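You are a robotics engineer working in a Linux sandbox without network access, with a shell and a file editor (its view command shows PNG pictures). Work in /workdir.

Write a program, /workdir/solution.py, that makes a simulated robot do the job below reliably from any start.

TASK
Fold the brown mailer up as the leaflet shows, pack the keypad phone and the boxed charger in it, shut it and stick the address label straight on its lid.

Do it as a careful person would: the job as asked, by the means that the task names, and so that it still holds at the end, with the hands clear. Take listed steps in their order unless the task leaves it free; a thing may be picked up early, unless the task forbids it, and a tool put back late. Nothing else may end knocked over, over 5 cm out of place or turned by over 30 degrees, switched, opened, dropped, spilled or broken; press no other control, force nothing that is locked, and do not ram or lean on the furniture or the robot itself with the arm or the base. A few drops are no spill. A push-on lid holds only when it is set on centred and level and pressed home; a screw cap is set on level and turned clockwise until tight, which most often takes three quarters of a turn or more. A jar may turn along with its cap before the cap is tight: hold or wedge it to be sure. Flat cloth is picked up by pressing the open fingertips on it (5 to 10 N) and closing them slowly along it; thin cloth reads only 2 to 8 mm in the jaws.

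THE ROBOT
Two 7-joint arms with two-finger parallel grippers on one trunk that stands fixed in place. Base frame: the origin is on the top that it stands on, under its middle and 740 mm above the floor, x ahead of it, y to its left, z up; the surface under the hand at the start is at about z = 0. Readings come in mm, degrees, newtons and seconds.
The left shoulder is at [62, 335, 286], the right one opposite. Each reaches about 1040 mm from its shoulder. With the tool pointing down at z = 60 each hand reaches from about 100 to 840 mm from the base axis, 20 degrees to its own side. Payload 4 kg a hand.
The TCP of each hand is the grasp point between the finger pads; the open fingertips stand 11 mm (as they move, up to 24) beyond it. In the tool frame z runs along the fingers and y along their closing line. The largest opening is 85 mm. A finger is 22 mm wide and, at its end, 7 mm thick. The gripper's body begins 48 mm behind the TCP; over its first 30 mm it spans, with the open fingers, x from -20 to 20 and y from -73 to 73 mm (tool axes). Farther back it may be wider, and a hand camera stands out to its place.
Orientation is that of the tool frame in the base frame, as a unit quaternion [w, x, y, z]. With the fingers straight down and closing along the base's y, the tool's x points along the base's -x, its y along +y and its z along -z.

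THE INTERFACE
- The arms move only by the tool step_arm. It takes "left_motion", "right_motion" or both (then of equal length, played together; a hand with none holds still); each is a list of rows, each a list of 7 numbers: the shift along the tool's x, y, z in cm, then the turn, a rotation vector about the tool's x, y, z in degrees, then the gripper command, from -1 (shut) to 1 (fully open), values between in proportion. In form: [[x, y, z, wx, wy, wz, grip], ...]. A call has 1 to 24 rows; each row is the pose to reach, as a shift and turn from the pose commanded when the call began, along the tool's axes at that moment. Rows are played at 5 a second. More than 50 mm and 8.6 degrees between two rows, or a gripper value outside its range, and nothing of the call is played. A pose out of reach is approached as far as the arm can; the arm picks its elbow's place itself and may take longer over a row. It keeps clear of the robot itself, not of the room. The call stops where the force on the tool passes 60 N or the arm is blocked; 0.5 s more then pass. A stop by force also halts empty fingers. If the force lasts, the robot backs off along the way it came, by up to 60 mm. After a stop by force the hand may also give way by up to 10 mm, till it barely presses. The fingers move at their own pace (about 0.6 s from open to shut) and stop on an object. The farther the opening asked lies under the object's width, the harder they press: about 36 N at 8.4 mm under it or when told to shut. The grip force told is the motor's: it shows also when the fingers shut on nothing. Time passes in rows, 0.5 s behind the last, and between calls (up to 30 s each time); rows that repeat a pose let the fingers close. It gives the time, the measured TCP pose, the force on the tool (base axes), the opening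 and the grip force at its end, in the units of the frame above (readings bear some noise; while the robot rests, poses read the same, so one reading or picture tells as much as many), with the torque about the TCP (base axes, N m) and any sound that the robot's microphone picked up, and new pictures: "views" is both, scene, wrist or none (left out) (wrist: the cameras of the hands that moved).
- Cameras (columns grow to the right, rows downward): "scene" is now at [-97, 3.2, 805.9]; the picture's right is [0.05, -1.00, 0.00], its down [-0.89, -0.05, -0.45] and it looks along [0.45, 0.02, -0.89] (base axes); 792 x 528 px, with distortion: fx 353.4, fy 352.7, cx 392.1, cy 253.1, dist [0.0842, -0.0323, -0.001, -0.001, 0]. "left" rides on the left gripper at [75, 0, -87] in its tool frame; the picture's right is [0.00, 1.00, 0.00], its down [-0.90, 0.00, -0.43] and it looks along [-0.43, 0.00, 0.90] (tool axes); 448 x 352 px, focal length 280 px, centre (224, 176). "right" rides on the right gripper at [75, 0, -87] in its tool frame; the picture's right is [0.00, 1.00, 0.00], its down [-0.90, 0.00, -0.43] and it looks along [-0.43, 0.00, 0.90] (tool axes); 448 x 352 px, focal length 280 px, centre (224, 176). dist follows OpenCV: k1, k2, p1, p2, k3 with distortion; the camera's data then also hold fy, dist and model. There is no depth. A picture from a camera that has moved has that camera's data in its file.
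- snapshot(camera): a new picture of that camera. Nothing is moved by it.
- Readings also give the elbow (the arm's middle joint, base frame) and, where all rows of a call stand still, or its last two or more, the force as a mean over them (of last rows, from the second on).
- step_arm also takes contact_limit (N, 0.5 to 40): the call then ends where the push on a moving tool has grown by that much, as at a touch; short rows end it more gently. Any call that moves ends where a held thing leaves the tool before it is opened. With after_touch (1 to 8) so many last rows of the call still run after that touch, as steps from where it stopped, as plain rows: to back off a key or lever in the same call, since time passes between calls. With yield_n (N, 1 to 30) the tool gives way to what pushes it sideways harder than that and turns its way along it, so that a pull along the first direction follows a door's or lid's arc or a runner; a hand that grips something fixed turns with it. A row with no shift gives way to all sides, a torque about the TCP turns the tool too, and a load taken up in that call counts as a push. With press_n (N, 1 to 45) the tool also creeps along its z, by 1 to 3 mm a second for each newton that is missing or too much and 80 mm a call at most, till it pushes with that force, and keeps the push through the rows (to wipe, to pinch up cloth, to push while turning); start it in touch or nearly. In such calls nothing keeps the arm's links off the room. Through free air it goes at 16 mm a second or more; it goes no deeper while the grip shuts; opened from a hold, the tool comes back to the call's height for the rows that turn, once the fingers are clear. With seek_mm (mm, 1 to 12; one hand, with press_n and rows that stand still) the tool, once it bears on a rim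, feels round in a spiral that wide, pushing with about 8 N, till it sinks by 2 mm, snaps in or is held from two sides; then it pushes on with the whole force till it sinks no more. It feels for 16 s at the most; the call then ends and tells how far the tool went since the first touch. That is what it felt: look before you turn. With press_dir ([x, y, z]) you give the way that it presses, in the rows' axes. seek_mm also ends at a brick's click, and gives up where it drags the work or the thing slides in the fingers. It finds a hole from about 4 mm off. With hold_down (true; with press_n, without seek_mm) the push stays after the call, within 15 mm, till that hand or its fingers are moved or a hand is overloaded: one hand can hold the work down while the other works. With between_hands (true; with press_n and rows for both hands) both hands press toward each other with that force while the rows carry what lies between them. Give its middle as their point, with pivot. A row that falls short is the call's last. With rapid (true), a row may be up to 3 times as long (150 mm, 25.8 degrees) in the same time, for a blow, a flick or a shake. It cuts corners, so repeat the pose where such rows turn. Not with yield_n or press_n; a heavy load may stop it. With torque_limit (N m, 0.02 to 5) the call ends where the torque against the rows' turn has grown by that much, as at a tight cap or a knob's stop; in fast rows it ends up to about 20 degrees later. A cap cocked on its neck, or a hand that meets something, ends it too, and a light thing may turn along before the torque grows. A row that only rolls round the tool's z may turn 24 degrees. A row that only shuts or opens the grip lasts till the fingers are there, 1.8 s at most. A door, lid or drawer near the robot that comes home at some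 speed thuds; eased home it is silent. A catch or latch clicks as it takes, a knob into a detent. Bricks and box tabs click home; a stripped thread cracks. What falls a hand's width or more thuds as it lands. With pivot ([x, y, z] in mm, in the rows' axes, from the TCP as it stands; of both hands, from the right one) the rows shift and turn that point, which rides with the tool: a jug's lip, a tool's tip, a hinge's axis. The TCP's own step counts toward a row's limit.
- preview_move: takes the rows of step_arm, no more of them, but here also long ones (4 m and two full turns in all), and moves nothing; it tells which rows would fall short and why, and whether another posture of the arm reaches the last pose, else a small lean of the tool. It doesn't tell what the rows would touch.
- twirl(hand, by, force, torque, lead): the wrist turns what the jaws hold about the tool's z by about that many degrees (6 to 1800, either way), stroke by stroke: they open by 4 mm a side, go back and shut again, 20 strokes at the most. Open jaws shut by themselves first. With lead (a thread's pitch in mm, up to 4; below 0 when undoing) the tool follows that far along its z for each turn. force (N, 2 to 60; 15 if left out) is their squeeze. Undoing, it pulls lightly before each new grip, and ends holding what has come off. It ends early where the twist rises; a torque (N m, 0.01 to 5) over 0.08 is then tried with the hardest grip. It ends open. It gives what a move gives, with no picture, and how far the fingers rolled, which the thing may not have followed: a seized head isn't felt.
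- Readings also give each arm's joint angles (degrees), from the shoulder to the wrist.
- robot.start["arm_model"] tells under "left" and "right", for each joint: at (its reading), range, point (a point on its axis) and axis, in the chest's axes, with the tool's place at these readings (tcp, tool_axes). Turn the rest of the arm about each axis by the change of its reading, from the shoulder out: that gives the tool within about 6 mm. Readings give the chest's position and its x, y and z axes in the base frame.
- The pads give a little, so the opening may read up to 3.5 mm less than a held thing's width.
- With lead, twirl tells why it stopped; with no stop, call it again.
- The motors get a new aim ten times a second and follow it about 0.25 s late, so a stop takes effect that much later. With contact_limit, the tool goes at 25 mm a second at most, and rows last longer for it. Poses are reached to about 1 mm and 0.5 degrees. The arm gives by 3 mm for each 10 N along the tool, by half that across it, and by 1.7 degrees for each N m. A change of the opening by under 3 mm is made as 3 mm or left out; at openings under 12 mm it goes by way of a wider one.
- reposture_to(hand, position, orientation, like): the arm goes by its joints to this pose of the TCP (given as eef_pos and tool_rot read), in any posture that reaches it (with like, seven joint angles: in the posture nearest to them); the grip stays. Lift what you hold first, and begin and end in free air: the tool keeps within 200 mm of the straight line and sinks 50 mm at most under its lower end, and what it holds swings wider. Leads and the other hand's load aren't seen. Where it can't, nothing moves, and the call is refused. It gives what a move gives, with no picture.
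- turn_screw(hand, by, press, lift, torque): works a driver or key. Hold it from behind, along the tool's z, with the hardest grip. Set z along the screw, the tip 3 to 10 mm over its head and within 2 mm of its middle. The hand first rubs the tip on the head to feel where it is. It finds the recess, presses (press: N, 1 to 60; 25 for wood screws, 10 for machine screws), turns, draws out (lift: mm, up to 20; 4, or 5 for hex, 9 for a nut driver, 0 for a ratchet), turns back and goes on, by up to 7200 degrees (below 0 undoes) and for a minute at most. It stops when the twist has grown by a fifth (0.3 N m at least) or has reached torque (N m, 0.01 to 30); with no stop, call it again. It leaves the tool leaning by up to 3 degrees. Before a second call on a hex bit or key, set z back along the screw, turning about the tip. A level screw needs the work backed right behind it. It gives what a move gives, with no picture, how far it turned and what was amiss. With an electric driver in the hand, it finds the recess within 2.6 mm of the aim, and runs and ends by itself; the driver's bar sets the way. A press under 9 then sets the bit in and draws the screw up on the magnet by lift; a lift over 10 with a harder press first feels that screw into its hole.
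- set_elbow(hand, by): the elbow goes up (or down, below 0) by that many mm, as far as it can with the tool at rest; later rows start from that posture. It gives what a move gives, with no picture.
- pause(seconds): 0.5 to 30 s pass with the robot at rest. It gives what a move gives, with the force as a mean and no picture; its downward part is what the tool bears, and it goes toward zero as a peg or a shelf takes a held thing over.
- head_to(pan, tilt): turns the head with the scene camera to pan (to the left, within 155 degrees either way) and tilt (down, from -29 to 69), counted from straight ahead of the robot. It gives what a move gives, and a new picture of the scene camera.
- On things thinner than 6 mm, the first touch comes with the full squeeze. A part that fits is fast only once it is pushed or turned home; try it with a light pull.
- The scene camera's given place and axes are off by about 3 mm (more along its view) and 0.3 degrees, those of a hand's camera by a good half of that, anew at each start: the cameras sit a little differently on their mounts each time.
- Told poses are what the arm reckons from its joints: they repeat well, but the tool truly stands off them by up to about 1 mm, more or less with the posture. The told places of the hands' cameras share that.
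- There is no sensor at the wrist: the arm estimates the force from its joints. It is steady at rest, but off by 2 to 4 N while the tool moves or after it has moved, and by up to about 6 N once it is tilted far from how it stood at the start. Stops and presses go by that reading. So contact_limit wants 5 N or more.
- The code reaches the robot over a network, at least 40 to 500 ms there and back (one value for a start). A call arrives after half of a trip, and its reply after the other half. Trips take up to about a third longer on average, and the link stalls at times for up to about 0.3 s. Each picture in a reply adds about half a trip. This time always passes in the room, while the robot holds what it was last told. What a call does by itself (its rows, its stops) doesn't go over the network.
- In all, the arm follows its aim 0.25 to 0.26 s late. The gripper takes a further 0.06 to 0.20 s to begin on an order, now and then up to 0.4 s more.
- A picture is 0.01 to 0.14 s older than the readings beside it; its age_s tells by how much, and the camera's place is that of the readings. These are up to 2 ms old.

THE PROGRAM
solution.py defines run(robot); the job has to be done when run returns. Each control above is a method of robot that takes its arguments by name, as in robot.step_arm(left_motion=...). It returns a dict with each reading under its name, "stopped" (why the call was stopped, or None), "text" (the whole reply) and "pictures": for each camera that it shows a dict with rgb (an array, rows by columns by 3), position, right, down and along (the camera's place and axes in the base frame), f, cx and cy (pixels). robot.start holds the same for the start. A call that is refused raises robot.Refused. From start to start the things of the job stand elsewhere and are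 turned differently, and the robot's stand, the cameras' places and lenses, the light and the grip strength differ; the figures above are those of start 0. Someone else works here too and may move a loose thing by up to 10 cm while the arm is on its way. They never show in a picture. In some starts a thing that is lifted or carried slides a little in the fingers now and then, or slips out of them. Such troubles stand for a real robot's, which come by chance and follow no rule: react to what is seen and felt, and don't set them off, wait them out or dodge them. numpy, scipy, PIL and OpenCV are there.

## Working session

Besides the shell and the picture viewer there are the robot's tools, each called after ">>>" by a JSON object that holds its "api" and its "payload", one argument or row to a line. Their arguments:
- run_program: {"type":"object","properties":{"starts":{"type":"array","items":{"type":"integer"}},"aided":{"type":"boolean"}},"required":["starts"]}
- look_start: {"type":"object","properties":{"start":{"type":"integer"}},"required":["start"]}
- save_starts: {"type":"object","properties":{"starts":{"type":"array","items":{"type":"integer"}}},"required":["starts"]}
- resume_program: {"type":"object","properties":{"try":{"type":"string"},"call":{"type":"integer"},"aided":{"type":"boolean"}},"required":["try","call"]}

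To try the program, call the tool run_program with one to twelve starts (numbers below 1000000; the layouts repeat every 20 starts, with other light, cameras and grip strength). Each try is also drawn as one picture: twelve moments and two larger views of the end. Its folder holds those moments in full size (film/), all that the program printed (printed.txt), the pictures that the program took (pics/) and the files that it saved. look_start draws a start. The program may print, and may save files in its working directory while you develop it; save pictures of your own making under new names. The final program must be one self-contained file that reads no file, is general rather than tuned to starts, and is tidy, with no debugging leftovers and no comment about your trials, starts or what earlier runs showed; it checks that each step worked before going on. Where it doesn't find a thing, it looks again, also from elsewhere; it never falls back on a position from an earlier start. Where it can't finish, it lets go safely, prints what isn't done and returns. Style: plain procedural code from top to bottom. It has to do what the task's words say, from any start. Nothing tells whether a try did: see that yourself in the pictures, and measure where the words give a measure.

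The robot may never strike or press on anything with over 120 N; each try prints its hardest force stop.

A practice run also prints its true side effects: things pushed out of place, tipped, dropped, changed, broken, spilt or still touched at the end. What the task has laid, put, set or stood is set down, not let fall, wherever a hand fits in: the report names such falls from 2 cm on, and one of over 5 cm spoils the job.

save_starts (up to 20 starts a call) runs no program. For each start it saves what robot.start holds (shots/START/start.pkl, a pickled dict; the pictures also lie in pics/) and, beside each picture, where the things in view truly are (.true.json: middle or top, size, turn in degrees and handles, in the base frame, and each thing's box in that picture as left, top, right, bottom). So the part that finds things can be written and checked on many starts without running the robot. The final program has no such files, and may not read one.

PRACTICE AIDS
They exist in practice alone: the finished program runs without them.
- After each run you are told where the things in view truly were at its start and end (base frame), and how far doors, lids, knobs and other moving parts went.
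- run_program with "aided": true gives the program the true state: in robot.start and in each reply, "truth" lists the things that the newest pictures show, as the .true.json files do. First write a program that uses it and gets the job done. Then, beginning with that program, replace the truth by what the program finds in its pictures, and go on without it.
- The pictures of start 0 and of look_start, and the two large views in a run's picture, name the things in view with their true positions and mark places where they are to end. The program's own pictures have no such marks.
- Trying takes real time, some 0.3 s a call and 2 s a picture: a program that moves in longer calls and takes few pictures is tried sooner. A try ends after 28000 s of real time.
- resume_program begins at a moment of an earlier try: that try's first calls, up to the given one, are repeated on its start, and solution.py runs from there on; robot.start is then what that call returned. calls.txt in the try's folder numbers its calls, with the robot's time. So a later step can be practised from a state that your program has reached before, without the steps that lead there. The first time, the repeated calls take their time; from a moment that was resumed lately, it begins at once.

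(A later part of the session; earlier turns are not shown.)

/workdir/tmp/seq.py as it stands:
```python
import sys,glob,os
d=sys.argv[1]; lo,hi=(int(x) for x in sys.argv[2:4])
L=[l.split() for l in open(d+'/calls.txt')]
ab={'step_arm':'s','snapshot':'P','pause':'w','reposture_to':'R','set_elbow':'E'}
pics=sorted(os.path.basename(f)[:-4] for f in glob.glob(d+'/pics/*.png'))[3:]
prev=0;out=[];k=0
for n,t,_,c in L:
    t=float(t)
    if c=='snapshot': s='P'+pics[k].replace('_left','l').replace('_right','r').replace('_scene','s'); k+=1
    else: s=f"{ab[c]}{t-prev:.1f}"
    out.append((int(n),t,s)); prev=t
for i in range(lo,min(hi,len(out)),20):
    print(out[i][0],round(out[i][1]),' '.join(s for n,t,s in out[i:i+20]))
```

```bash
cd /workdir; wc -l dev/p*; cat dev/p3_see.py
```

```text
   29 dev/p0_head.py
  206 dev/p1_geom.py
  239 dev/p2_move.py
  355 dev/p3_see.py
  523 dev/p4_fold.py
  253 dev/p5_pack.py
  138 dev/p6_label.py
  100 dev/p7_run.py
    2 dev/pr.sh
    2 dev/prn.sh
 1847 total


# -------------------------------------------------------------------- seeing

def load_balls():
    """Balls (x, y, z, radius), in the tool's frame, that cover what is carried."""
    if state["load"] == "label":
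        p, R, _ = corner_grip(state["lay"][1], 0, 0, 90)
        return [(*(vec(x, 46, z) - p) @ R, 27) for x in (-42, -14, 14, 42) for z in (13, 42, 71)]
    return [(x, 0, 22, 33) for x in (-10, 15, 40, 70)] if state["load"] == "phone" else [(0, 0, 16, 48)]


def robot_balls():
    """Balls (x, y, z, radius) that cover the robot as it stands, with its fingers and what they carry."""
    balls = [(-10, 0, z, 42) for z in range(0, 200, 40)]
    for hand, side in HANDS.items():
        (p, R), half = measured(hand), width(hand) / 2
        fingers = [(0, s * (half + out), reach(2 * half) - back, r) for s in (1, -1)
                   for out, back, r in ((3, 6, 14), (4, 20, 15), (8, 35, 17), (17, 50, 21), (24, 66, 24))]
        if state["load"] in (*SIZES, "label") and state["source"][0] == hand:
            fingers += load_balls()
        balls += [(*(p + R @ ball[:3]), ball[3]) for ball in np.r_[fingers, HAND_BALLS[4:] * [1, 1, 1, 1.15]]]
        joints = [SHOULDER * [1, side, 0], SHOULDER * [1, side, 1], vec(*state["reading"][hand + "_elbow"]), p - R[:, 2] * HAND]
        balls += [(*point, 64) for a, b in zip(joints, joints[1:]) for point in np.linspace(a, b, 9)]
    return np.array(balls)


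def white_balance(picture):
    """The colour of grey things in a camera's pictures, as logarithms."""
    colours = np.log(picture["rgb"][picture["rgb"].max(2) > 70] + 4.0)
    colours, grey = colours - colours[:, 1:2], vec(-0.01, 0, -0.1)
    for _ in range(3):
        grey = np.median(colours[np.linalg.norm(colours - grey, axis=1) < 0.16], axis=0)
    return grey


def view_of(camera, picture, mask_robot=True):
    """A picture without distortion, as maps of tints that are NaN where the robot hides the room."""
    f, centre, rgb = picture["f"], vec(picture["cx"], picture["cy"]) - 0.5, picture["rgb"].astype(np.float32)
    lens = [np.array([[f, 0, centre[0]], [0, fy, centre[1]], [0, 0, 1]]) for fy in (picture.get("fy", f), f)]
    rgb, shown = (cv2.GaussianBlur(cv2.undistort(image, lens[0], vec(*picture.get("dist", [0] * 5)), None, lens[1]), (0, 0), 0.7)
                  for image in (rgb, np.ones(rgb.shape[:2], np.float32)))
    axes = np.array([picture["right"], picture["down"], picture["along"]], float).T
    place = picture["position"] + axes @ state["mount"][camera]
    hidden = shown < 0.9
    if mask_robot:
        rays = np.dstack([*(np.mgrid[:rgb.shape[0], :rgb.shape[1]][::-1, ::2, ::2] - centre[:, None, None]),
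                          np.full(hidden[::2, ::2].shape, f)]) @ axes.T
        balls = robot_balls() - [*place, 0]
        tangents = (balls[:, :3] ** 2).sum(1) - balls[:, 3] ** 2
        cones = balls[tangents > 0, :3] / np.sqrt(tangents[tangents > 0, None])
        hidden |= np.kron((rays @ cones.T).max(2) > np.linalg.norm(rays, axis=2), np.ones((2, 2), bool))
    red, green, blue = np.moveaxis(np.log(rgb + 4) - state["grey"][camera], 2, 0)
    tints = {"brown": np.clip((red - blue - 0.26) / 0.24, -0.75, 0.25), "green": (green - red) / 0.4,
             "mat": np.clip((green - red) / 0.2 - 0.8, -0.4, 1.2) * (red - blue < 0.2), "white": blue / 0.3, "dark": -green / 0.5,
             "band": np.minimum((green - red) / 0.4, (green - blue) / 0.27),
             "slate": np.clip((blue - green) / 0.08, -0.5, 1.05) - green / 2.2, "unbrown": np.clip((blue - red) / 0.3, -2, -0.3)}
    return {"place": place, "axes": axes, "f": f, "centre": centre, "camera": camera,
            **{name: np.where(hidden, np.nan, tint).astype(np.float32) for name, tint in tints.items()}}


def look(*cameras):
    return [view_of(camera, call("snapshot", camera=camera)["pictures"][camera]) for camera in cameras]


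def pixels(view, points):
    local = (points - view["place"]) @ view["axes"]
    return view["centre"] + view["f"] * local[..., :2] / np.where(local[..., 2:] > 15, local[..., 2:], np.nan)


def sample(image, at):
    """An image's values at a table of pixels; NaN outside it."""
    return cv2.remap(image, np.nan_to_num(at, nan=-9).astype(np.float32), None, cv2.INTER_LINEAR, borderValue=np.nan)


def silhouette(view, parts):
    """The mask that convex parts cover in a view, and their outlines as pairs of point numbers."""
    mask, edges = np.zeros(view["dark"].shape, np.float32), [np.zeros((0, 2), int)]
    for k, part in enumerate(pixels(view, parts).astype(np.float32)):
        ahead = np.flatnonzero(~np.isnan(part[:, 0]))
        if len(ahead) > 2:
            ring = ahead[cv2.convexHull(part[ahead], returnPoints=False)[:, 0]]
            cv2.fillConvexPoly(mask, np.int32(part[ring] * 16), 1, shift=4)
            edges.append(k * len(part) + np.c_[ring, np.roll(ring, -1)])
    return mask, np.concatenate(edges)


def edge_gaps(view, tint, shapes, mm):
    """Along the outline of the first shape: how far out the edge of a tint lies (NaN where there is none within
    mm), and how far out the outline of each other shape lies. Both are in mm at the shape's distance."""
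    mask, edges = silhouette(view, shapes[0])
    ends = pixels(view, shapes.reshape(len(shapes), -1, 3))[:, edges]
    along = ends[0, :, 1] - ends[0, :, 0]
    lengths = np.hypot(*along.T)
    stations = np.arange(2.5, lengths.sum(), 5)
    edge = np.searchsorted(lengths.cumsum(), stations)
    share = ((lengths.cumsum()[edge] - stations) / lengths[edge])[:, None]
    points, normals = ends[:, edge, 0] * share + ends[:, edge, 1] * (1 - share), along[edge, ::-1] * [1, -1] / lengths[edge, None]
    if not len(edge):
        return np.zeros(0), np.zeros((0, len(shapes) - 1))

    def across(image, steps):
        return sample(image, points[0, :, None] + normals[:, None] * np.asarray(steps)[:, None])

    scale = view["f"] / np.linalg.norm(shapes[0][0].mean(0) - view["place"])
    steps = np.arange(-1 - round(max(3, mm * scale)), 2 + round(max(3, mm * scale)))
    drop = across(view[tint], steps - 1.5) - across(view[tint], steps + 1.5)
    shown = (across(mask, [1.8, 4]).sum(1) < 0.5) & ~np.isnan(across(view[tint], [-4, 0, 4]).sum(1))
    peaks = (drop[:, 1:-1] >= drop[:, :-2]) & (drop[:, 1:-1] > drop[:, 2:]) & (drop[:, 1:-1] > 0.3)
    best = np.where(peaks, np.minimum(drop[:, 1:-1], 0.9) * (1 - 0.6 * abs(steps[1:-1]) / steps[-1]), 0).argmax(1)
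    a, b, c = (drop[np.arange(len(best)), best + i] for i in range(3))
    gaps = np.where(peaks.any(1), steps[best + 1] + 0.5 * (c - a) / np.maximum(2 * b - a - c, 1e-6), np.nan)
    return gaps[shown] / scale, ((points[1:] - points[0]) * normals).sum(2).T[shown] / scale


def fit(shape, guess, spread, views, tint, ranges=(12, 8, 4, 2.5, 2.5)):
    """Adjust a shape's values till its outline lies on the edges of a tint. Also tells, for each view, at how
    many points the outline met an edge and at how many it did not."""
    values, prior = vec(*guess), np.diag(vec(*spread) ** -2)
    for mm in ranges:
        shapes = np.array([shape(values + nudge) for nudge in np.eye(len(values) + 1)[:, 1:] / 100])
        normal, pull, matches = prior.copy(), prior @ (guess - values), []
        for view in views:
            gaps, slopes = edge_gaps(view, tint, shapes, mm)
            found = ~np.isnan(gaps + slopes.sum(1))
            weights = (0.01 if view["camera"] == "scene" else 0.1) / (1 + (1.5 * gaps[found] / mm) ** 2) ** 2
            normal += 1e4 * slopes[found].T * weights @ slopes[found]
            pull += 1e2 * slopes[found].T * weights @ gaps[found]
            matches.append((found.sum(), (~found).sum()))
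        values += np.linalg.solve(normal, pull)
    return values, np.array(matches)


def prism(corners, low, high):
    """Points round the foot and the top of a convex polygon; as many for every polygon."""
    ring = np.array([*corners, corners[0]], float)
    stations = np.sort(np.r_[:len(corners), np.linspace(0, len(corners), 26 - len(corners))[1:-1]])
    x, y = (np.interp(stations, range(len(ring)), ring[:, i]) for i in (0, 1))
    return np.concatenate([np.c_[x, y, 0 * x + z] for z in (low, high)])


def oblong(x0, x1, y0, y1):
    return [(x0, y0), (x1, y0), (x1, y1), (x0, y1)]


def aim_camera(hand, picture):
    """Find how a hand's camera sits on its mount, from where it shows the dark faces of the open finger pads."""
    (p, R), half = measured(hand), width(hand) / 2
    face = vec((12.7, -38), (12.7, -4.6), (11.4, -1.8), (8.5, -0.6), (-6.1, -0.6), (-9, -1.8), (-10.3, -4.6), (-10.3, -38))
    pads = p + np.array([prism(face + [0, reach(2 * half)], y, y)[:, [0, 2, 1]] for y in (half, -half)]) @ R.T
    view = view_of(hand, picture, mask_robot=False)
    state["mount"][hand] = fit(lambda off: pads - view["axes"] @ off, (0, 0, 0), (1.5, 1.5, 2), [view], "dark", (5, 5, 3, 2))[0]


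def panels():
    """The blank's panels, each with the panel that it hangs on, its crease (point, way out) and its outline."""
    table = {"base": (None, None, None, oblong(-98.2, 98.2, -54, 54)),
             "front wall": ("base", (0, -54), (0, -1), oblong(-94.8, 94.8, -54, -117)),
             "back wall": ("base", (0, 54), (0, 1), oblong(-94.8, 94.8, 54, 117)),
             "lid": ("back wall", (0, 117), (0, 1), oblong(-87.3, 87.3, 117, 221.4)),
             "flap": ("lid", (0, 221.4), (0, 1), [(82.5, 221.4), (82.5, 262), (77, 273.5), (65, 279),
                                                 (-65, 279), (-77, 273.5), (-82.5, 262), (-82.5, 221.4)])}
    ear = vec((94.8, 57), (144, 57), (144, 98), (120, 113), (94.8, 115))
    wing = vec((87.3, 119), (97, 120), (117, 129), (130, 144), (141, 163), (141, 196), (87.3, 215))
    for side in (1, -1):
        for name, parent, outline in (("front ear", "front wall", ear * [1, -1]), ("back ear", "back wall", ear),
                                      ("wing", "lid", wing), ("outer", "base", oblong(98.2, 161.3, -55.5, 55.5)),
                                      ("top", ("outer", side), oblong(161.3, 168.2, -55.5, 55.5)),
                                      ("inner", ("top", side), oblong(168.2, 228.5, -51, 51))):
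            outline = vec(*outline) * [side, 1]
            table[name, side] = (parent, outline[0], (side, 0), outline)
    return {name: (parent, hinge, out, prism(outline, 0, 3)) for name, (parent, hinge, out, outline) in table.items()}


PANELS = panels()


def mailer(spot, folds):
    """The panels' points with the mailer at a spot and its creases folded by these angles."""
    frames = {"base": (yawed(spot[2]), vec(spot[0], spot[1], 0))}
    for name, (parent, hinge, out, _) in list(PANELS.items())[1:]:
        (R, p), hinge, bend = frames[parent], vec(*hinge, 1.5), turn([out[1], -out[0], 0], folds.get(name, 0))
        frames[name] = R @ bend, p + R @ (hinge - bend @ hinge)
    return np.array([PANELS[name][3] @ R.T + p for name, (R, p) in frames.items()])


def search(marks, views, origins, step, yaws):
    """The best matches for a pattern of marks, each as its score (above 0 where it shows) and its spot.

    A mark is a tint with a row of points that have it and, mostly, a row of neighbours that have it less."""
    def best(origins, yaw):
        score = 0
        for view, (tint, *rows) in product(views, marks):
            values = [sample(view[tint], pixels(view, origins[:, None] + row @ yawed(yaw).T)) for row in rows]
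            score += np.nan_to_num(np.clip(values[0] - values[1] - 0.5, -1, 0.5) if rows[1:] else values[0]).mean(1)
        return score.max() / len(marks), (*origins[score.argmax(), :2], yaw)

    leads = sorted(best(origins, yaw) for yaw in yaws)[-10:]
    return sorted((max(best(grid(spot, (step, step), step / 3), spot[2] + yaws.step * share)
                       for share in (-0.4, -0.2, 0, 0.2, 0.4)) for _, spot in leads), reverse=True)


def rim(tint, x0, x1, y0, y1, z, gap, sides=range(4)):
    """The mark for the sides of an oblong that has a tint."""
    rows = [vec(*oblong(x0 + g, x1 - g, y0 + g, y1 - g)) for g in (gap, -gap)]
    return (tint, *(np.array([(*(row[i] + (row[(i + 1) % 4] - row[i]) * t), z) for i in sides for t in (0.2, 0.4, 0.6, 0.8)])
                    for row in rows))


PHONE = [(56, 16), (49, 23.5), (-49, 23.5), (-56, 16), (-56, -16), (-49, -23.5), (49, -23.5), (56, -16)]
FEEDER_TOP, LID_TOP = 75, 64
LOOKS = {"label": ("white", prism(oblong(-55, 55, -46, 46), FEEDER_TOP, FEEDER_TOP), 6, range(0, 360, 8)),
         "stuck label": ("white", prism(oblong(-55, 55, -46, 46), LID_TOP, LID_TOP), 6, range(0, 180, 6)),
         "phone": ("slate", prism(PHONE, 3, 16), 8, range(0, 180, 10)),
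         "packed phone": ("unbrown", prism(PHONE, 6, 19), 6, range(0, 180, 10)),
         "charger": ("white", prism(oblong(-37, 37, -22, 10.5), 24, 24), 6, range(0, 360, 10))}
MARKS = {"label": [rim("white", -55, 55, -46, 46, FEEDER_TOP, 5), rim("dark", -60, 60, 46, 96, FEEDER_TOP, 9)],
         "stuck label": [rim("white", -55, 55, -46, 46, LID_TOP, 4)],
         "phone": [rim("slate", -58, 58, -26, 26, 12, 10), rim("slate", -56.5, 56.5, -24, 24, 12, 3.5)],
         "packed phone": [rim("unbrown", -56.5, 56.5, -24, 24, 15, 5)],
         "charger": [rim("white", -37, 37, -22, 10.5, 24, 6), rim("band", -37, 37, 10.5, 22, 24, 5.5, [0])]}


def find_mat(views):
    """The spots that the nearly square mat may have, given that the table faces the robot."""
    marks = [rim("green", -227, 227, -227, 227, 0, 22), ("mat", grid((0, 0), (207, 207), 46))]
    score, spot = search(marks, views, grid((400, 0), (160, 320), 18), 18, range(0, 90, 4))[0]
    check(score > 0.2, "the mat was not found")
    corners = prism(oblong(-220, 220, -234, 234), 0, 0)
    return [tuple(fit(lambda v: placed(v, corners)[None], (*spot[:2], yaw), (20, 20, 20), views, "green", (24, 16, 10, 6, 4))[0])
            for yaw in wrap(spot[2] + 90 * np.arange(4)) if abs(yaw) < 65]


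def find(name, views, centre, extent, solids=()):
    """The spot of a thing within an extent round a centre and outside some solids, or None."""
    tint, points, step, yaws = LOOKS[name]
    origins, sightings = grid(centre, extent, step), []
    for score, spot in search(MARKS[name], views, origins[distance(origins, solids) > 0], step, yaws):
        for _ in range(2):
            spot, matches = fit(lambda v: placed(v, points)[None], spot, (20, 20, 20), views, tint, (9, 6, 4, 2.5))
        found, missed = matches.sum(0)
        sightings.append((convincing(score, found, missed), (found - 3 * missed) * (1 + score), tuple(spot)))
    return max(sightings)[2] if max(sightings)[0] else None


def convincing(score, found, missed):
    return score > 0.05 and found > max(3 * missed, 20, 6 / score)


def outlooks(likely):
    """Pictures from where the hands are, then from one place after another, the nearest to a likely spot first."""
    yield look(*HANDS, "scene")
    for place in sorted(grid((330, 80), (110, 500), 200)[:, :2], key=lambda place: np.linalg.norm(place - likely[:2]))[:8]:
        hand = "left" if place[1] > 0 else "right"
        make_way(hand, [(vec(*place, 255), tool(0), 0)])
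        travel({hand: perch(hand, place)})
        yield look(*HANDS, "scene")


def seek(name, likely):
    for views in outlooks(likely):
        spot = find(name, views, (340, 0.6 * likely[1]), (300, 520), furniture(feeder=name != "label"))
        if spot:
            state[name] = spot
            return
    raise Trouble(f"the {name} was not found")


CONTENTS = prism(oblong(-60, 60, -45, 45), 3, LID_TOP)


def brown_vote(views, more, less=None):
    """How far, from -1 to 1, the brown in the pictures bears out one shape against another or against none."""
    votes = []
    for view in views:
        mask = silhouette(view, more)[0]
        weights = 2 * mask - cv2.dilate(mask, np.ones((15, 15))) if less is None else mask - silhouette(view, less)[0]
        if less is None and len(state["locked"]) == 2:
            weights *= 1 - silhouette(view, placed(state["box"], CONTENTS)[None])[0]
        counted = cv2.morphologyEx(np.uint8(weights != 0), cv2.MORPH_OPEN, np.ones((3, 3))) > 0
        votes.append((weights * np.sign(view["brown"] + 0.25))[counted])
    votes = np.concatenate(votes)
    return np.nansum(votes) / max(300, np.count_nonzero(~np.isnan(votes)))


def fitted(views, spot, folds, spread):
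    """The spot and folds of the mailer that best fit near these, after the numbers of edge points found and missed."""
    values, matches = fit(lambda v: mailer(v[:3], dict(zip(folds, v[3:]))), (*spot, *folds.values()),
                          (*spread, *[5] * len(folds)), views, "brown")
    return *matches.sum(0), tuple(values[:3]), dict(zip(folds, values[3:]))


def match(trial):
    """The share of a fitted outline that lies on edges."""
    return trial[0] / (1 + trial[0] + trial[1])


def spot_by_colour(views, folds, origins, yaws):
    parts = [part for name, part in zip(PANELS, mailer((0, 0, 0), folds)) if name[0] != "top"]
    return search([("brown", np.concatenate([0.35 * part.mean(0) + 0.65 * part[:24:4] for part in parts]))],
                  views, origins, 12, yaws)[0][1]


def fit_near(views, folds, spread):
    """Fit the mailer where it was and, unless that matches well, also where it may have been shifted to."""
    x, y, yaw = state["box"]
    stayed, shifts = fitted(views, state["box"], folds, spread), []
    if stayed[1] > stayed[0] / 8:
        starts = [(*placed(state["box"], shift)[:2], yaw) for shift in ((20, 0, 0), (-20, 0, 0), (0, 20, 0), (0, -20, 0))]
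        starts.append(spot_by_colour(views, folds, grid((x, y), (108, 108), 12), range(round(yaw) - 18, round(yaw) + 19, 6)))
        shifts = [fitted(views, start, folds, (20, 20, 10)) for start in starts]
    return max([stayed] + [shift for shift in shifts if np.linalg.norm(vec(*shift[2]) - stayed[2]) > 7],
               key=lambda trial: match(trial) + 0.08 * (trial is stayed))


def fit_mailer(views, spread=(5, 5, 2)):
    """Bring the mailer's spot and the angles of its creases up to date.

    The pending list holds the ways in which the last fold may have come out, with the hoped-for way last."""
    outcomes = [{**state["folds"], **outcome} for outcome in [{}, *state["pending"]]]
    trials = [fit_near(views, folds, spread) for folds in outcomes]
    shapes = [mailer(max(trials, key=match)[2], folds) for folds in outcomes]
    best = 0
    for k in range(1, len(shapes)):
        if brown_vote(views, shapes[k], shapes[best]) > 0.1:
            best = k
    found, missed, spot, angles = trials[best]
    parts, scene = mailer(spot, angles), views[-1]
    check(found > max(30, 1.2 * missed) and brown_vote(views, parts) > 0.5, "the mailer is not where it was")
    state.update(box=spot, folds=angles, pending=state["pending"] if best < len(shapes) - 1 else [])
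    state["mount"]["scene"] += fit(lambda off: parts - scene["axes"] @ off, (0, 0, 0), (8, 8, 8), [scene], "brown")[0]


def locate(*hands):
    fit_mailer(look(*hands, "scene"))


def confirm(*hands):
    """Make sure that new pictures bear out the fold just made, and give them."""
    views = look(*hands, "scene")
    fit_mailer(views)
    check(not state["pending"], "the fold did not set")
    return views


def seek_mailer(likely, turned):
    """Find the mailer as it is folded, turned by so much at most from a likely spot. Gives the pictures that show it."""
    yaws = range(round(likely[2]) - turned, round(likely[2]) + turned, 6)
    for views in outlooks(likely):
        state["box"] = spot_by_colour(views, state["folds"], grid((350, 30), (252, 468), 12), yaws)
        with suppress(Trouble):
            fit_mailer(views, (20, 20, 10))
            return views
        state["box"] = likely
    raise Trouble("the mailer was not found")
```

```bash
cd /workdir; cat dev/p5_pack.py dev/p7_run.py; python3 tmp/seq.py runs/083_start1067 400 900 | cut -c1-220
```

```text
# -------------------------------------------------------------------- packing

FLIPS = {"phone": (0, 180), "charger": (0, 90, 180, 270)}
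LEANS = 0, -20, 20, -35, 35


def grip_on(name, flip=0, lean=0, play=0):
    """A grip in a thing's own frame: the phone across its width near one end, the charger across its middle."""
    point, R = (vec(-30, 0, 8), tool(0)) if name == "phone" else (vec(0, 0, 10), tool(90))
    span = SIZES[name][0 if name == "charger" and flip % 180 == 0 else 1]
    return on((0, 0, flip), tips(point, turn(R[:, 1], lean) @ R, min(85, span + play)))


def hover(name, flip, lean):
    """The pose, behind a grip, from which the open hand's camera shows the thing."""
    wide = grip_on(name, flip, lean, 17)
    return shifted(wide, wide[1] @ vec(20 if name == "phone" else 0, 0, -100))


def best_grip(name, hands=("left",), flips=(0, 180), leans=(0,)):
    """The room for the best grip on a loose thing, and its hand, flip and lean. Grips that have failed count less."""
    top = mailer((0, 0, 0), state["folds"])[..., 2].max()
    solids = furniture() + loose_solids(but=name)
    solids.append(block((*placed(state["box"], [0, 30, 0])[:2], state["box"][2]), (200, 180, top)))
    options, bias = [], np.clip(4 + state[name][1] / 25, -10, 10)
    for hand, flip, lean in product(hands, flips, leans):
        pose, above = on(state[name], grip_on(name, flip, lean)), on(state[name], hover(name, flip, lean))
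        balks = sum(tried == hand and np.linalg.norm(p - pose[0]) < 25 and angle_between(R, pose[1]) < 80
                    for tried, (p, R, _) in state["balked"])
        room = clearance({hand: stacked([pose, high(pose), above, high(above)])}, solids).min() - 25 * balks
        score = min(3 * room, room, 20) - 8 * balks - abs(lean) / 5 - abs(wrap(azimuth(pose) - 45)) / 25 + HANDS[hand] * bias
        options.append((score, room, hand, flip, lean))
    return max(options)[1:]


def find_loose(name):
    if name not in state:
        seek(name, placed(state["mat"], [-140, 300, 0]))


def pick(name, hand, flip, lean):
    """Look at a thing from close above, grip it and lift it."""
    wide, snug = grip_on(name, flip, lean, 17), grip_on(name, flip, lean)
    state["balked"].append((hand, on(state[name], snug)))
    make_way(hand, [on(state[name], wide)])
    travel({hand: on(state[name], hover(name, flip, lean))})
    before = state.pop(name)
    spot = find(name, look(hand), before, (30, 30)) or find(name, look(OTHER[hand], "scene"), before, (8, 8))
    check(spot, f"the {name} is not where it was")
    spot = (*spot[:2], before[2] + wrap(spot[2] - before[2], 180))
    check(abs(spot[2] - before[2]) < 25, f"the {name} has turned")
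    move({hand: [on(spot, shifted(wide, -wide[1][:, 2] * 40))]}, mm=30)
    move({hand: [on(spot, wide)]}, mm=8, contact_limit=12)
    grip = opened(on(spot, snug), snug[2] - 7)
    move({hand: [grip]})
    check(abs(width(hand) - snug[2]) < 4, f"the fingers did not close on the {name}")
    state["balked"].clear()
    state.update(load=name, source=(hand, grip))
    move({hand: [shifted(grip, UP * 30)]}, mm=15)


def still_gripped():
    hand, grip = state["source"]
    return width(hand) > grip[2] + 3


def set_down(hand, way, play, early=9):
    """Lower what a hand carries along a way till it touches, so much early at most, and open the fingers by some play."""
    check(still_gripped(), f"the {state['load']} slipped")
    move({hand: [opened(pose, aim(hand)[2]) for pose in (*way[:-1], shifted(way[-1], -UP))]},
         mm=8, contact_limit=8, may_stop=True)
    check(aim(hand)[0][2] < way[-1][0][2] + early, f"the {state['load']} met something on its way down")
    state["load"] = None
    move({hand: [opened(aim(hand), min(85, width(hand) + play))]})


def put(hand, grip):
    """Stand what a hand carries on the table; it may have slid down in the fingers."""
    travel({hand: opened(shifted(grip, UP * 30), aim(hand)[2])})
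    set_down(hand, [grip], 14, early=22)
    move({hand: [raised(aim(hand), 100)]}, mm=25)


def gap_to(points, origins, yaw, name):
    """How far a thing at each of many origins would lie from the nearest of some points."""
    offsets = (points @ yawed(yaw) - (origins @ yawed(yaw))[:, None])[..., :2]
    return (abs(offsets) - vec(*SIZES[name][:2]) / 2).max(2).min(1)


def park(name, keep_clear):
    """Move a loose thing clear of some points, if possible to where it can stay till the left hand takes it."""
    _, hand, flip, lean = best_grip(name, HANDS, FLIPS[name], LEANS)
    grip, origins, options = grip_on(name, flip, lean), grid((370, 200), (220, 440), 20), []
    origins = origins[within(state["mat"], origins)[:, 0] > -380]
    solids, footprint = furniture() + loose_solids(but=name), grid((0, 0), (56, 42), 14)
    keep_clear = np.unique(np.round(keep_clear[:, :2] / 10), axis=0) @ np.eye(2, 3) * 10
    workplace = keep_clear if len(state["locked"]) == 2 else placed((410, 45, 90), outline({}))
    for yaw in range(0, 360, 30):
        room = room_at(origins, yaw, footprint, [{hand: grip}, {hand: high(grip)}], solids)
        later = [room_at(origins, yaw, footprint, [{"left": grip_on(name, way)}], solids) for way in (0, 180)]
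        gap = gap_to(keep_clear, origins, yaw, name)
        score = 20 * np.minimum(room - 4, 0) + 8 * np.minimum(gap - 25, 0)
        score += np.minimum(room, 25) + 1.5 * np.clip(np.max(later, axis=0), -15, 25)
        score += np.minimum(np.minimum(gap, gap_to(workplace, origins, yaw, name)), 65) + np.minimum(origins[:, 1], 500) / 20
        score -= np.linalg.norm(origins[:, :2] - state[name][:2], axis=1) / 60 + abs(wrap(yaw - state[name][2])) / 40
        options.append((score.max(), (*origins[score.argmax(), :2], yaw)))
    spot = max(options)[1]
    pick(name, hand, flip, lean)
    make_way(hand, [on(spot, grip)])
    put(hand, on(spot, grip))
    state[name] = spot


def make_room(points):
    """Put the phone and the charger aside where they lie near any of these points."""
    for name in SIZES:
        if name not in state["packed"]:
            find_loose(name)
            if distance(points * [1, 1, 0], [block(state[name], SIZES[name])]).min() < 15:
                park(name, points)


def lies_inside(name):
    """Whether a thing was last seen flat within the mailer's walls."""
    a, b = SIZES[name][0] / 2, SIZES[name][1] / 2
    corners = within(state["box"], placed(state[name], [(*corner, 0) for corner in oblong(-a, a, -b, b)]))
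    return (abs(corners[:, :2]) < (95, 58)).all()


def fetch(name):
    """Take a thing in the left hand, from above."""
    if best_grip(name)[0] < 3:
        park(name, placed(state["box"], grid((0, 30), (150, 150), 30)))
    make_way("left", [box(grip_on("phone")), box(grip_on("charger", 180))])
    pick(name, *best_grip(name)[1:])


def look_inside(name):
    spot = find({"phone": "packed phone"}.get(name, name), look("left"), state["box"], (48, 48))
    check(spot, f"the {name} does not show in the mailer")
    state[name] = spot
    check(lies_inside(name), f"the {name} is not inside the mailer")


def pack_phone():
    """Lay the phone in the mailer and push it against the back wall."""
    find_loose("phone")
    if not lies_inside("phone"):
        fetch("phone")
        down = opened(swung(shifted(grip_on("phone"), vec(0, 1, 3.5)), vec(56, 0, 3), [0, 1, 0], 8), aim("left")[2])
        funnel = [shifted(raised(down, 130), vec(0, v, z)) for v, z in ((-38, -10), (-22, -32), (0, -48))]
        approach({"left": shifted(funnel[0], vec(150, 0, 10))})
        move({"left": [box(pose) for pose in funnel]})
        set_down("left", [box(down)], 5)
        move({"left": [box(opened(pose, 52)) for pose in funnel[::-1]]}, mm=20)
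    state.pop("phone", None)
    travel({"left": box(tips([0, -37, 110], tool(FRONT)))})
    look_inside("phone")
    u, v, _ = within(state["box"], [*state["phone"][:2], 0])
    if v < 24:
        move({"left": [box(tips([u, -37, z], tool(FRONT, 0, 11))) for z in (75, 9)]}, mm=15)
        move({"left": [box(tips([u, -3.5, 9], tool(FRONT)))]}, mm=6)
        move({"left": [box(tips([u, v, z], tool(FRONT))) for v, z in ((-15, 12), (-15, 80), (-37, 110))]}, mm=25)
        look_inside("phone")
    check(within(state["box"], [*state["phone"][:2], 0])[1] > 21, "the phone leaves no room for the charger")
    state["packed"].append("phone")


def pack_charger():
    """Lay the charger in the mailer, in front of the phone."""
    find_loose("charger")
    if not lies_inside("charger"):
        fetch("charger")
        down = opened(shifted(grip_on("charger", 180), vec(0, -22.5, 3.5)), aim("left")[2])
        way = [shifted(down, vec(0, v, z)) for v, z in ((2, 96), (2, 66), (2, 48), (-4, 26), (-4, 11), (0, 3), (0, 0))]
        approach({"left": shifted(way[0], vec(150, -15, 0))})
        move({"left": [box(pose) for pose in way[:2]]})
        set_down("left", [box(pose) for pose in way[2:]], 9)
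        move({"left": [raised(aim("left"), 130)]}, mm=20)
        look_inside("charger")
    state["packed"].append("charger")


# ------------------------------------------------------------------- shutting

def closer(lid, flap, lean, behind=35, opening=None):
    """The pose with one fingertip on the lid, so far behind its front edge, and the other on the tuck flap.

    lid is the lid's angle from upright and flap the tuck flap's angle against it."""
    (c, s), (cf, sf), R = cos_sin(lid), cos_sin(lid + flap), tool(0, 0, -lean)
    corner = vec(-25, 54, 64.6) + vec(0, -s, c) * 104.4
    on_lid = corner - vec(0, -s, c) * behind + vec(0, c, s) * 1.5
    forward = R[:, 1] * -np.sign(R[1, 1])
    if opening is None:
        opening = ((corner - on_lid) @ vec(0, cf, sf) + 1.5) / (forward @ vec(0, cf, sf))
    return tips(on_lid + forward * opening / 2, R, opening)


RIM_HOLD = tips([99.7, -5, 66], tool(FRONT, 35))
BEHIND_LID = shifted(closer(-28, 82, -22, 22, 85), vec(0, 12, 0))


def arrange_for_packing():
    """Bring the mailer to where it can be packed, shut and labelled."""
    def label_room(origins, yaw):
        return np.max([lay[0] for lay in label_lays(origins, yaw, picks)], axis=0) + max(0, 30 - picks[0][0])

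    picks = label_picks()
    stances = [{"left": pose} for pose in (grip_on("phone"), high(grip_on("phone")), tips([150, -37, 110], tool(FRONT)))]
    stances += [{"left": RIM_HOLD, "right": pose}
                for pose in (BEHIND_LID, high(BEHIND_LID), closer(43, 82, -32, 50), closer(77, 117, 24, 50))]
    arrange(90, stances, label_room)


def tuck_lid():
    """Bring the lid down with one finger, while the other bends the tuck flap in behind the front wall."""
    way = [closer(lid, 82, lean, behind, 85) for lid, lean, behind in
           ((-15, -22, 25), (0, -22, 30), (15, -24, 37), (30, -27, 44), (43, -32, 50))]
    move({"right": [box(pose) for pose in [BEHIND_LID, *way, closer(43, 82, -32, 50, 65)]]}, mm=15)
    for flap, lean in ((82, -17), (100, -12), (117, -8)):
        move({"right": [box(closer(43, flap, lean, 50))]}, mm=10, degrees=4)
    for lid, lean in ((56, 5), (68, 16), (77, 24)):
        move({"right": [box(closer(lid, 117, lean, 50))]}, mm=5)
    for lid, lean, behind, opening in ((79, 12, 50, 60), (81, 0, 48, 64), (86, -10, 40, 55), (92, -10, 25, 40)):
        move({"right": [box(closer(lid, 90, lean, behind, opening))]}, mm=6)
    move({"right": [shifted(aim("right"), -UP * 8)]}, mm=3)
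    move({"right": [box(tips([-25, -42, 125], tool(0)))]}, mm=20)


def doubt_lid():
    """Leave it to the next look to tell whether the lid is open, ajar, down with its flap outside, or shut."""
    state["folds"]["lid"] = -23
    state["pending"] = [{"lid": lid, "flap": flap} for lid, flap in ((15, 89), (40, 89), (60, 89), (76, 89), (85, 45), (90, 89))]


def shut():
    """Tuck the lid in and press it home till it stays."""
    approach({"left": shifted(RIM_HOLD, vec(12, 0, 20)), "right": shifted(BEHIND_LID, vec(0, 20, 70))})
    move({"left": [box(RIM_HOLD), box(shifted(RIM_HOLD, vec(-3, 0, -12)))]}, mm=6)
    tucked = angle("lid") > 68
    doubt_lid()
    if not tucked:
        tuck_lid()
    move({"right": [box(tips([-25, -42, z], tool(0))) for z in (125, 100)]})
    for seconds in (28, 14):
        move({"right": [box(tips([-25, -42, z], tool(0))) for z in (62, 50)]}, mm=4)
        pause(seconds)
        move({"right": [box(tips([-25, -42, 78], tool(0)))]}, mm=3)
    move({"right": [box(tips([-25, -42, 130], tool(0)))]}, mm=15)
    move({"left": [box(shifted(RIM_HOLD, vec(50, 0, 40)))]}, mm=20)
    confirm(*HANDS)


# -------------------------------------------------------------------- the job

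def wake(robot):
    state.clear()
    state.update(robot=robot, reading=robot.start, folds={}, pending=[], locked=[], packed=[], balked=[], load=None,
                 clicks=0, labelled=False)
    state["aim"] = {hand: (*measured(hand), min(85, width(hand))) for hand in HANDS}
    state["grey"] = {camera: white_balance(picture) for camera, picture in robot.start["pictures"].items()}
    state["mount"] = {camera: np.zeros(3) for camera in state["grey"]}
    for hand in HANDS:
        aim_camera(hand, robot.start["pictures"][hand])


def survey():
    """Find the walls from the mat, then the blank, the label, the phone and the charger."""
    if "walls" not in state:
        rooms = {mat: clearance(state["aim"], walls(mat), joints=False) for mat in find_mat(look(*HANDS, "scene"))}
        state["walls"] = [wall for mat, room in rooms.items() if room >= min(-20, max(rooms.values())) for wall in walls(mat)]
    rest()
    mats = find_mat(seek_mailer((350, 50, 0), 180))
    seek("label", vec(*mats[0]) + [-130, -300, 0])
    state["mat"] = min(mats, key=lambda mat: within(mat, [*state["label"][:2], 0])[1])
    state["walls"] = walls(state["mat"])
    for name in SIZES:
        find_loose(name)


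def withdraw():
    """Put back what is carried, open the fingers and draw them back. Only the label is kept in the hand."""
    if state["load"] in SIZES and still_gripped():
        put(*state["source"])
    keeper = state["lay"][0] if state["load"] == "label" else None
    if keeper is None or width(keeper) < 0.1:
        keeper = state["load"] = None
    for hand in sorted(HANDS, key=lambda hand: np.linalg.norm(force(hand))):
        if hand != keeper and high(aim(hand))[0][2] > aim(hand)[0][2] + 1:
            move({hand: [opened(aim(hand), min(85, width(hand) + 14) if width(hand) > 0.1 else 0)]}, may_stop=True)
            way = [shifted(aim(hand), -aim(hand)[1][:, 2] * 75)]
            if state["locked"] and within(state["box"], way[0][0])[1] < 0:
                way.append(shifted(way[0], yawed(state["box"][2]) @ vec(0, -25, 0)))
            move({hand: way}, mm=20, may_stop=True)


def recover():
    """After a trouble: let go, and find the mailer afresh from above."""
    withdraw()
    if angle("front wall") and not state["locked"]:
        state["folds"]["front wall"] = WALL_REST
    if "mat" in state:
        rest()
        try:
            locate(*HANDS)
        except Trouble:
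            seek_mailer(state["box"], 60)


def give_up():
    """Let go of everything; a label that is still in the hand goes back on its feeder."""
    try:
        withdraw()
        if state["load"] == "label":
            travel({state["lay"][0]: lowered(state["label"], FEEDER_TOP + 30, 1)})
            let_down(state["label"], FEEDER_TOP)
    except Trouble as trouble:
        print(f"The hands could not be cleared: {trouble}.")


def attempt(step):
    for tried in range(TRIES):
        try:
            if tried:
                recover()
            return step()
        except Trouble as trouble:
            if tried == TRIES - 1:
                raise
            print(f"Trying again: {trouble}")


TRIES = 5
STEPS = [("finding the things", survey), ("raising one end", raise_first_end), ("raising the other end", raise_second_end),
         ("raising the lid", raise_lid), ("folding the back wall", fold_back_wall),
         ("folding one side", lambda: fold_side(-1)), ("folding the other side", lambda: fold_side(1)),
         ("placing the mailer", arrange_for_packing), ("packing the phone", pack_phone),
         ("packing the charger", pack_charger), ("shutting the lid", shut),
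         ("laying the label", lay_label), ("pressing the label", press_label), ("clearing the hands", rest)]


def run(robot):
    wake(robot)
    for number, (_, step) in enumerate(STEPS):
        try:
            attempt(step)
        except Trouble as trouble:
            print(f"Stopped: {trouble}. Not done: {', '.join(name for name, _ in STEPS[number:])}.")
            give_up()
            return
    print("Done." if state["labelled"] else "Not done: the label is on the lid, but not straight within its edges.")
401 642 P431r P432l P433s s2.1 s1.4 s1.0 P437l P438r P439s s1.1 s0.8 s3.6 w4.6 s1.8 s0.9 s0.8 P447l P448r P449s s1.5
421 664 s1.0 s0.8 s3.8 w4.6 s1.8 s1.0 s1.0 s0.8 P459l P460r P461s s1.5 R1.4 s1.1 s0.7 R1.3 s2.2 s1.2 s2.2 s2.5
441 695 w2.6 s1.6 s1.1 s0.8 P475l P476r P477s s2.3 s1.0 s2.8 s1.4 s1.7 s3.0 s0.8 s2.8 s1.3 s1.2 s1.3 s1.4 s1.1
461 721 P491l P492r P493s s4.5 s1.5 s1.3 s0.9 R3.4 s1.1 s4.3 s1.2 w4.6 s1.8 P504l P505r P506s s2.5 s1.1 s1.2 s1.4
481 754 s1.1 s2.2 w4.6 s1.8 P515l P516r P517s s2.4 s1.2 s1.8 s22.4 R4.9 R3.8 s1.2 R8.2 s1.0 P528l P529s s2.1 s1.2
501 818 s4.8 s0.8 s1.1 s1.7 P536l P537s s3.0 R1.8 s1.7 R4.6 s1.0 P543l P544r P545s s1.7 s1.4 s1.3 R7.4 s1.0 R2.4
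521 851 s1.6 P553l P554r P555s P556l P557r P558s s3.3 P560l P561r P562s s3.8 P564l P565r P566s s4.1 s1.0 P569l P570r P571s
541 870 s4.0 R2.8 P574l P575r P576s s3.5 P578l P579r P580s s4.4 s1.3 R2.9 P584l P585r P586s s3.5 s0.8 P589l P590r P591s
561 895 s4.0 P593l P594r P595s s4.1 s2.2 P598l P599r P600s P601l P602r P603s s4.4 P605l P606r P607s s4.1 R2.8 P610l P611r
581 915 P612s s3.7 s1.7 P615l P616r P617s s4.2 P619l P620r P621s s4.2 P623l P624r P625s s4.6 s1.3 R2.7 P629l P630r P631s
601 943 s4.1 P633l P634r P635s s3.9 P637l P638r P639s s4.0 s1.6 P642l P643r P644s P645l P646r P647s s3.2 P649l P650r P651s
621 961 s2.9 R2.9 P654l P655r P656s s4.2 s1.0 P659l P660r P661s s4.0 P663l P664r P665s s4.4 P667l P668r P669s s4.5 s1.2
641 988 R3.4 P673l P674r P675s s4.1 P677l P678r P679s s4.0 P681l P682r P683s s4.1 s2.1 P686l P687r P688s P689l P690r P691s
661 1009 s3.4 P693l P694r P695s s4.1 R2.9 P698l P699r P700s s4.2 s1.0 P703l P704r P705s s4.3 P707l P708r P709s s4.2 P711l
681 1031 P712r P713s s4.5 s1.2 R3.4 P717l P718r P719s s3.8 P721l P722r P723s s3.3 P725l P726r P727s s4.7 s1.9 s1.1 P731r
701 1057 P732l P733s s1.4 s1.4
```

View /workdir/runs/083_start1067/film.png

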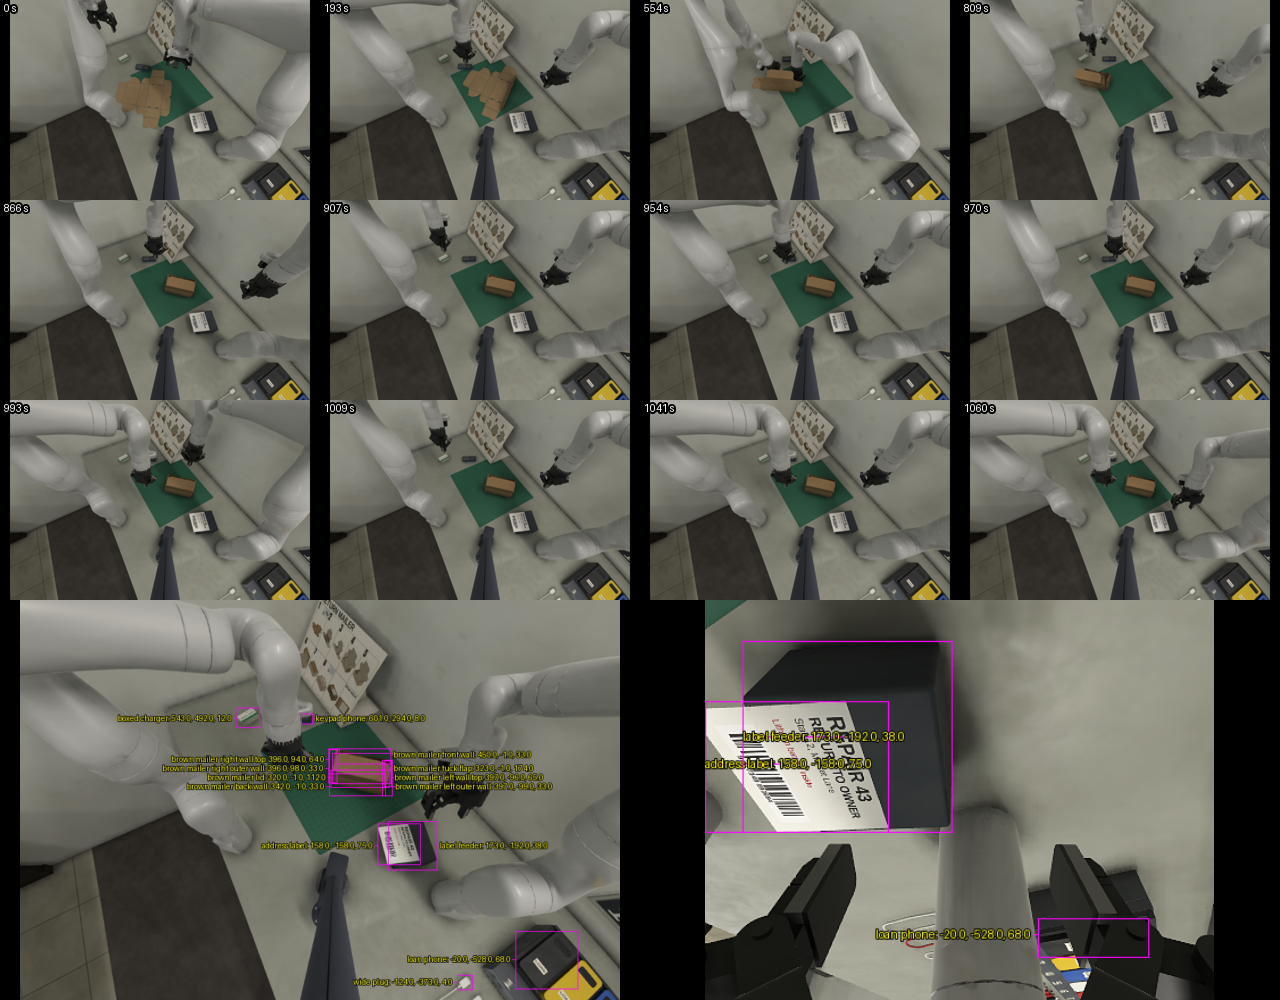

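```bash
cd /workdir; ls runs/083_start1067/pics | sed -n '1,6p'; cat tmp/off.py; sed -n '515,530p' runs/083_start1067/calls.txt | cut -c1-200; python3 - <<'E'
from PIL import Image
import glob
names=['553_left','556_left','560_left','564_left','731_right','732_left']
ims=[Image.open(f'runs/083_start1067/pics/{n}.png') for n in ['543_left','553_left','556_left','560_left','564_left','732_left']]
W=Image.new('RGB',(448*3,352*2+528))
for i,im in enumerate(ims): W.paste(im,(448*(i%3),352*(i//3)))
W.paste(Image.open('runs/083_start1067/pics/555_scene.png'),(0,704))
W.save('tmp/v1067.png')
E
grep -n "def furniture" -A22 dev/p1_geom.py dev/p2_move.py | cut -c1-180
```

```text
000_left.json
000_left.png
000_right.json
000_right.png
000_scene.json
000_scene.png
import json,glob,pickle,re,time
exec(''.join(open(f).read() for f in sorted(glob.glob('/workdir/dev/p[0-8]_*.py'))))
np.set_printoptions(precision=1,suppress=True,linewidth=200)
STARTS=list(range(20))+[21,41,61,81,101]
def truth(s):
    return {e['name']:e for f in glob.glob(f'/workdir/shots/{s}/pics/*.true.json') for e in json.load(open(f))['things']}
def tsp(T,n): return (*T[n]['centre'][:2],T[n]['yaw'])
def start(s,cal=True):
    st=pickle.load(open(f'/workdir/shots/{s}/start.pkl','rb')); P=st['pictures']
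    state.clear(); state.update(reading=st,grey={c:white_balance(p) for c,p in P.items()},mount={c:np.zeros(3) for c in P})
    if cal:
        for h in HANDS: aim_camera(h,P[h])
    return P
def overlay(pic,view,parts,k=2,tint='brown'):
    im=np.ascontiguousarray(pic['rgb'][...,::-1]).copy()
    if 'dist' in pic:
        f=pic['f']; K=lambda fy:np.array([[f,0,pic['cx']-.5],[0,fy,pic['cy']-.5],[0,0,1]]); im=cv2.undistort(im,K(pic['fy']),np.array(pic['dist'],float),None,K(f))
    im=cv2.convertScaleAbs(im,alpha=min(2.2,220/np.percentile(im,97))); hid=np.isnan(view[tint]); im[hid]=im[hid]*.6+[70,0,0]
    im=cv2.resize(im,None,fx=k,fy=k,interpolation=cv2.INTER_CUBIC)
    m,e=silhouette(view,parts); px=pixels(view,parts.reshape(-1,3))
    for a,b in e: cv2.line(im,tuple(np.int32(((px[a]+.5)*k-.5)*16).tolist()),tuple(np.int32(((px[b]+.5)*k-.5)*16).tolist()),(0,0,255),1,cv2.LINE_AA,4)
    return im
def sheet(ims,cols):
    ims=[cv2.resize(i,ims[0].shape[1::-1]) for i in ims]
    while len(ims)%cols: ims.append(ims[0]*0)
    cv2.imwrite('/workdir/tmp/a.png',np.vstack([np.hstack(ims[i:i+cols]) for i in range(0,len(ims),cols)]))
import gzip
MATS=[(324,0,-45),(436,84,0),(420,36,0),(384,-28,0),(428,28,0),(428,224,0),(432,-168,0),(400,68,-45),(440,24,0),(432,-68,0),(432,24,0),(432,-68,0),(440,-76,0),(428,-72,0),(428,-76,0),(440,24,0),(436,24,0),(432,-172,0),(428,-76,0),(440,124,0)]
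def saved(f):
    r=pickle.load(gzip.open(f)); rd=r.get('reading') or {k:v for h in HANDS for k,v in ((h+'_tool_rot',[0,1,0,0]),(h+'_eef_pos',rest_pose(h)[0]),(h+'_width',0),(h+'_elbow',posture(h,*rest_pose(h)[:2])[1]))}; state.update({k:r[k] for k in ('load','source','lay','locked','box','folds','pending') if k in r}); state.update(reading=rd,mount=r['mount'],grey=r['grey']); (c,p),=r['pictures'].items()
    return r,p,view_of(c,p)
515 836.3 s step_arm
516 837.7 s step_arm
517 839.0 s step_arm
518 846.4 s reposture_to
519 847.4 s step_arm
520 849.8 s reposture_to
521 851.4 s step_arm
522 851.5 s snapshot
523 851.6 s snapshot
524 851.8 s snapshot
525 852.3 s snapshot
526 852.4 s snapshot
527 852.6 s snapshot
528 855.9 s step_arm
529 856.0 s snapshot
530 856.2 s snapshot
dev/p1_geom.py:171:def furniture(feeder=True):
dev/p1_geom.py-172-    """What must not be touched: the walls, the leaflet, the robot's own stand and the label's feeder."""
dev/p1_geom.py-173-    solids = state["walls"] + [block((-10, 0, 0), (110, 90, 900))]
dev/p1_geom.py-174-    solids += [block((60, 330 * side, 0), (96, 96, 200)) for side in (1, -1)]
dev/p1_geom.py-175-    if feeder and "label" in state:
dev/p1_geom.py-176-        solids.append(block((*placed(state["label"], [0, 25, 0])[:2], state["label"][2]), (122, 144, 78)))
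dev/p1_geom.py-177-    return solids
dev/p1_geom.py-178-
dev/p1_geom.py-179-
dev/p1_geom.py-180-def loose():
dev/p1_geom.py-181-    """The names of the things that lie on the table, waiting to be packed."""
dev/p1_geom.py-182-    return [name for name in SIZES if name in state and name not in state["packed"]]
dev/p1_geom.py-183-
dev/p1_geom.py-184-
dev/p1_geom.py-185-def loose_solids(but=None):
dev/p1_geom.py-186-    return [block(state[name], SIZES[name]) for name in loose() if name != but]
dev/p1_geom.py-187-
dev/p1_geom.py-188-
dev/p1_geom.py-189-def clearance(poses, solids, only=None, joints=True):
dev/p1_geom.py-190-    """The least room that arms in these poses have: to the solids, to each other and in their joints."""
dev/p1_geom.py-191-    arms = [body(hand, pose) for hand, pose in poses.items()]
dev/p1_geom.py-192-    gaps = [np.minimum(np.where(joints, margin, 1e3), (distance(centres, solids) - radii).min(-1))
dev/p1_geom.py-193-            for hand, (centres, radii, margin) in zip(poses, arms) if only in (None, hand)]
```

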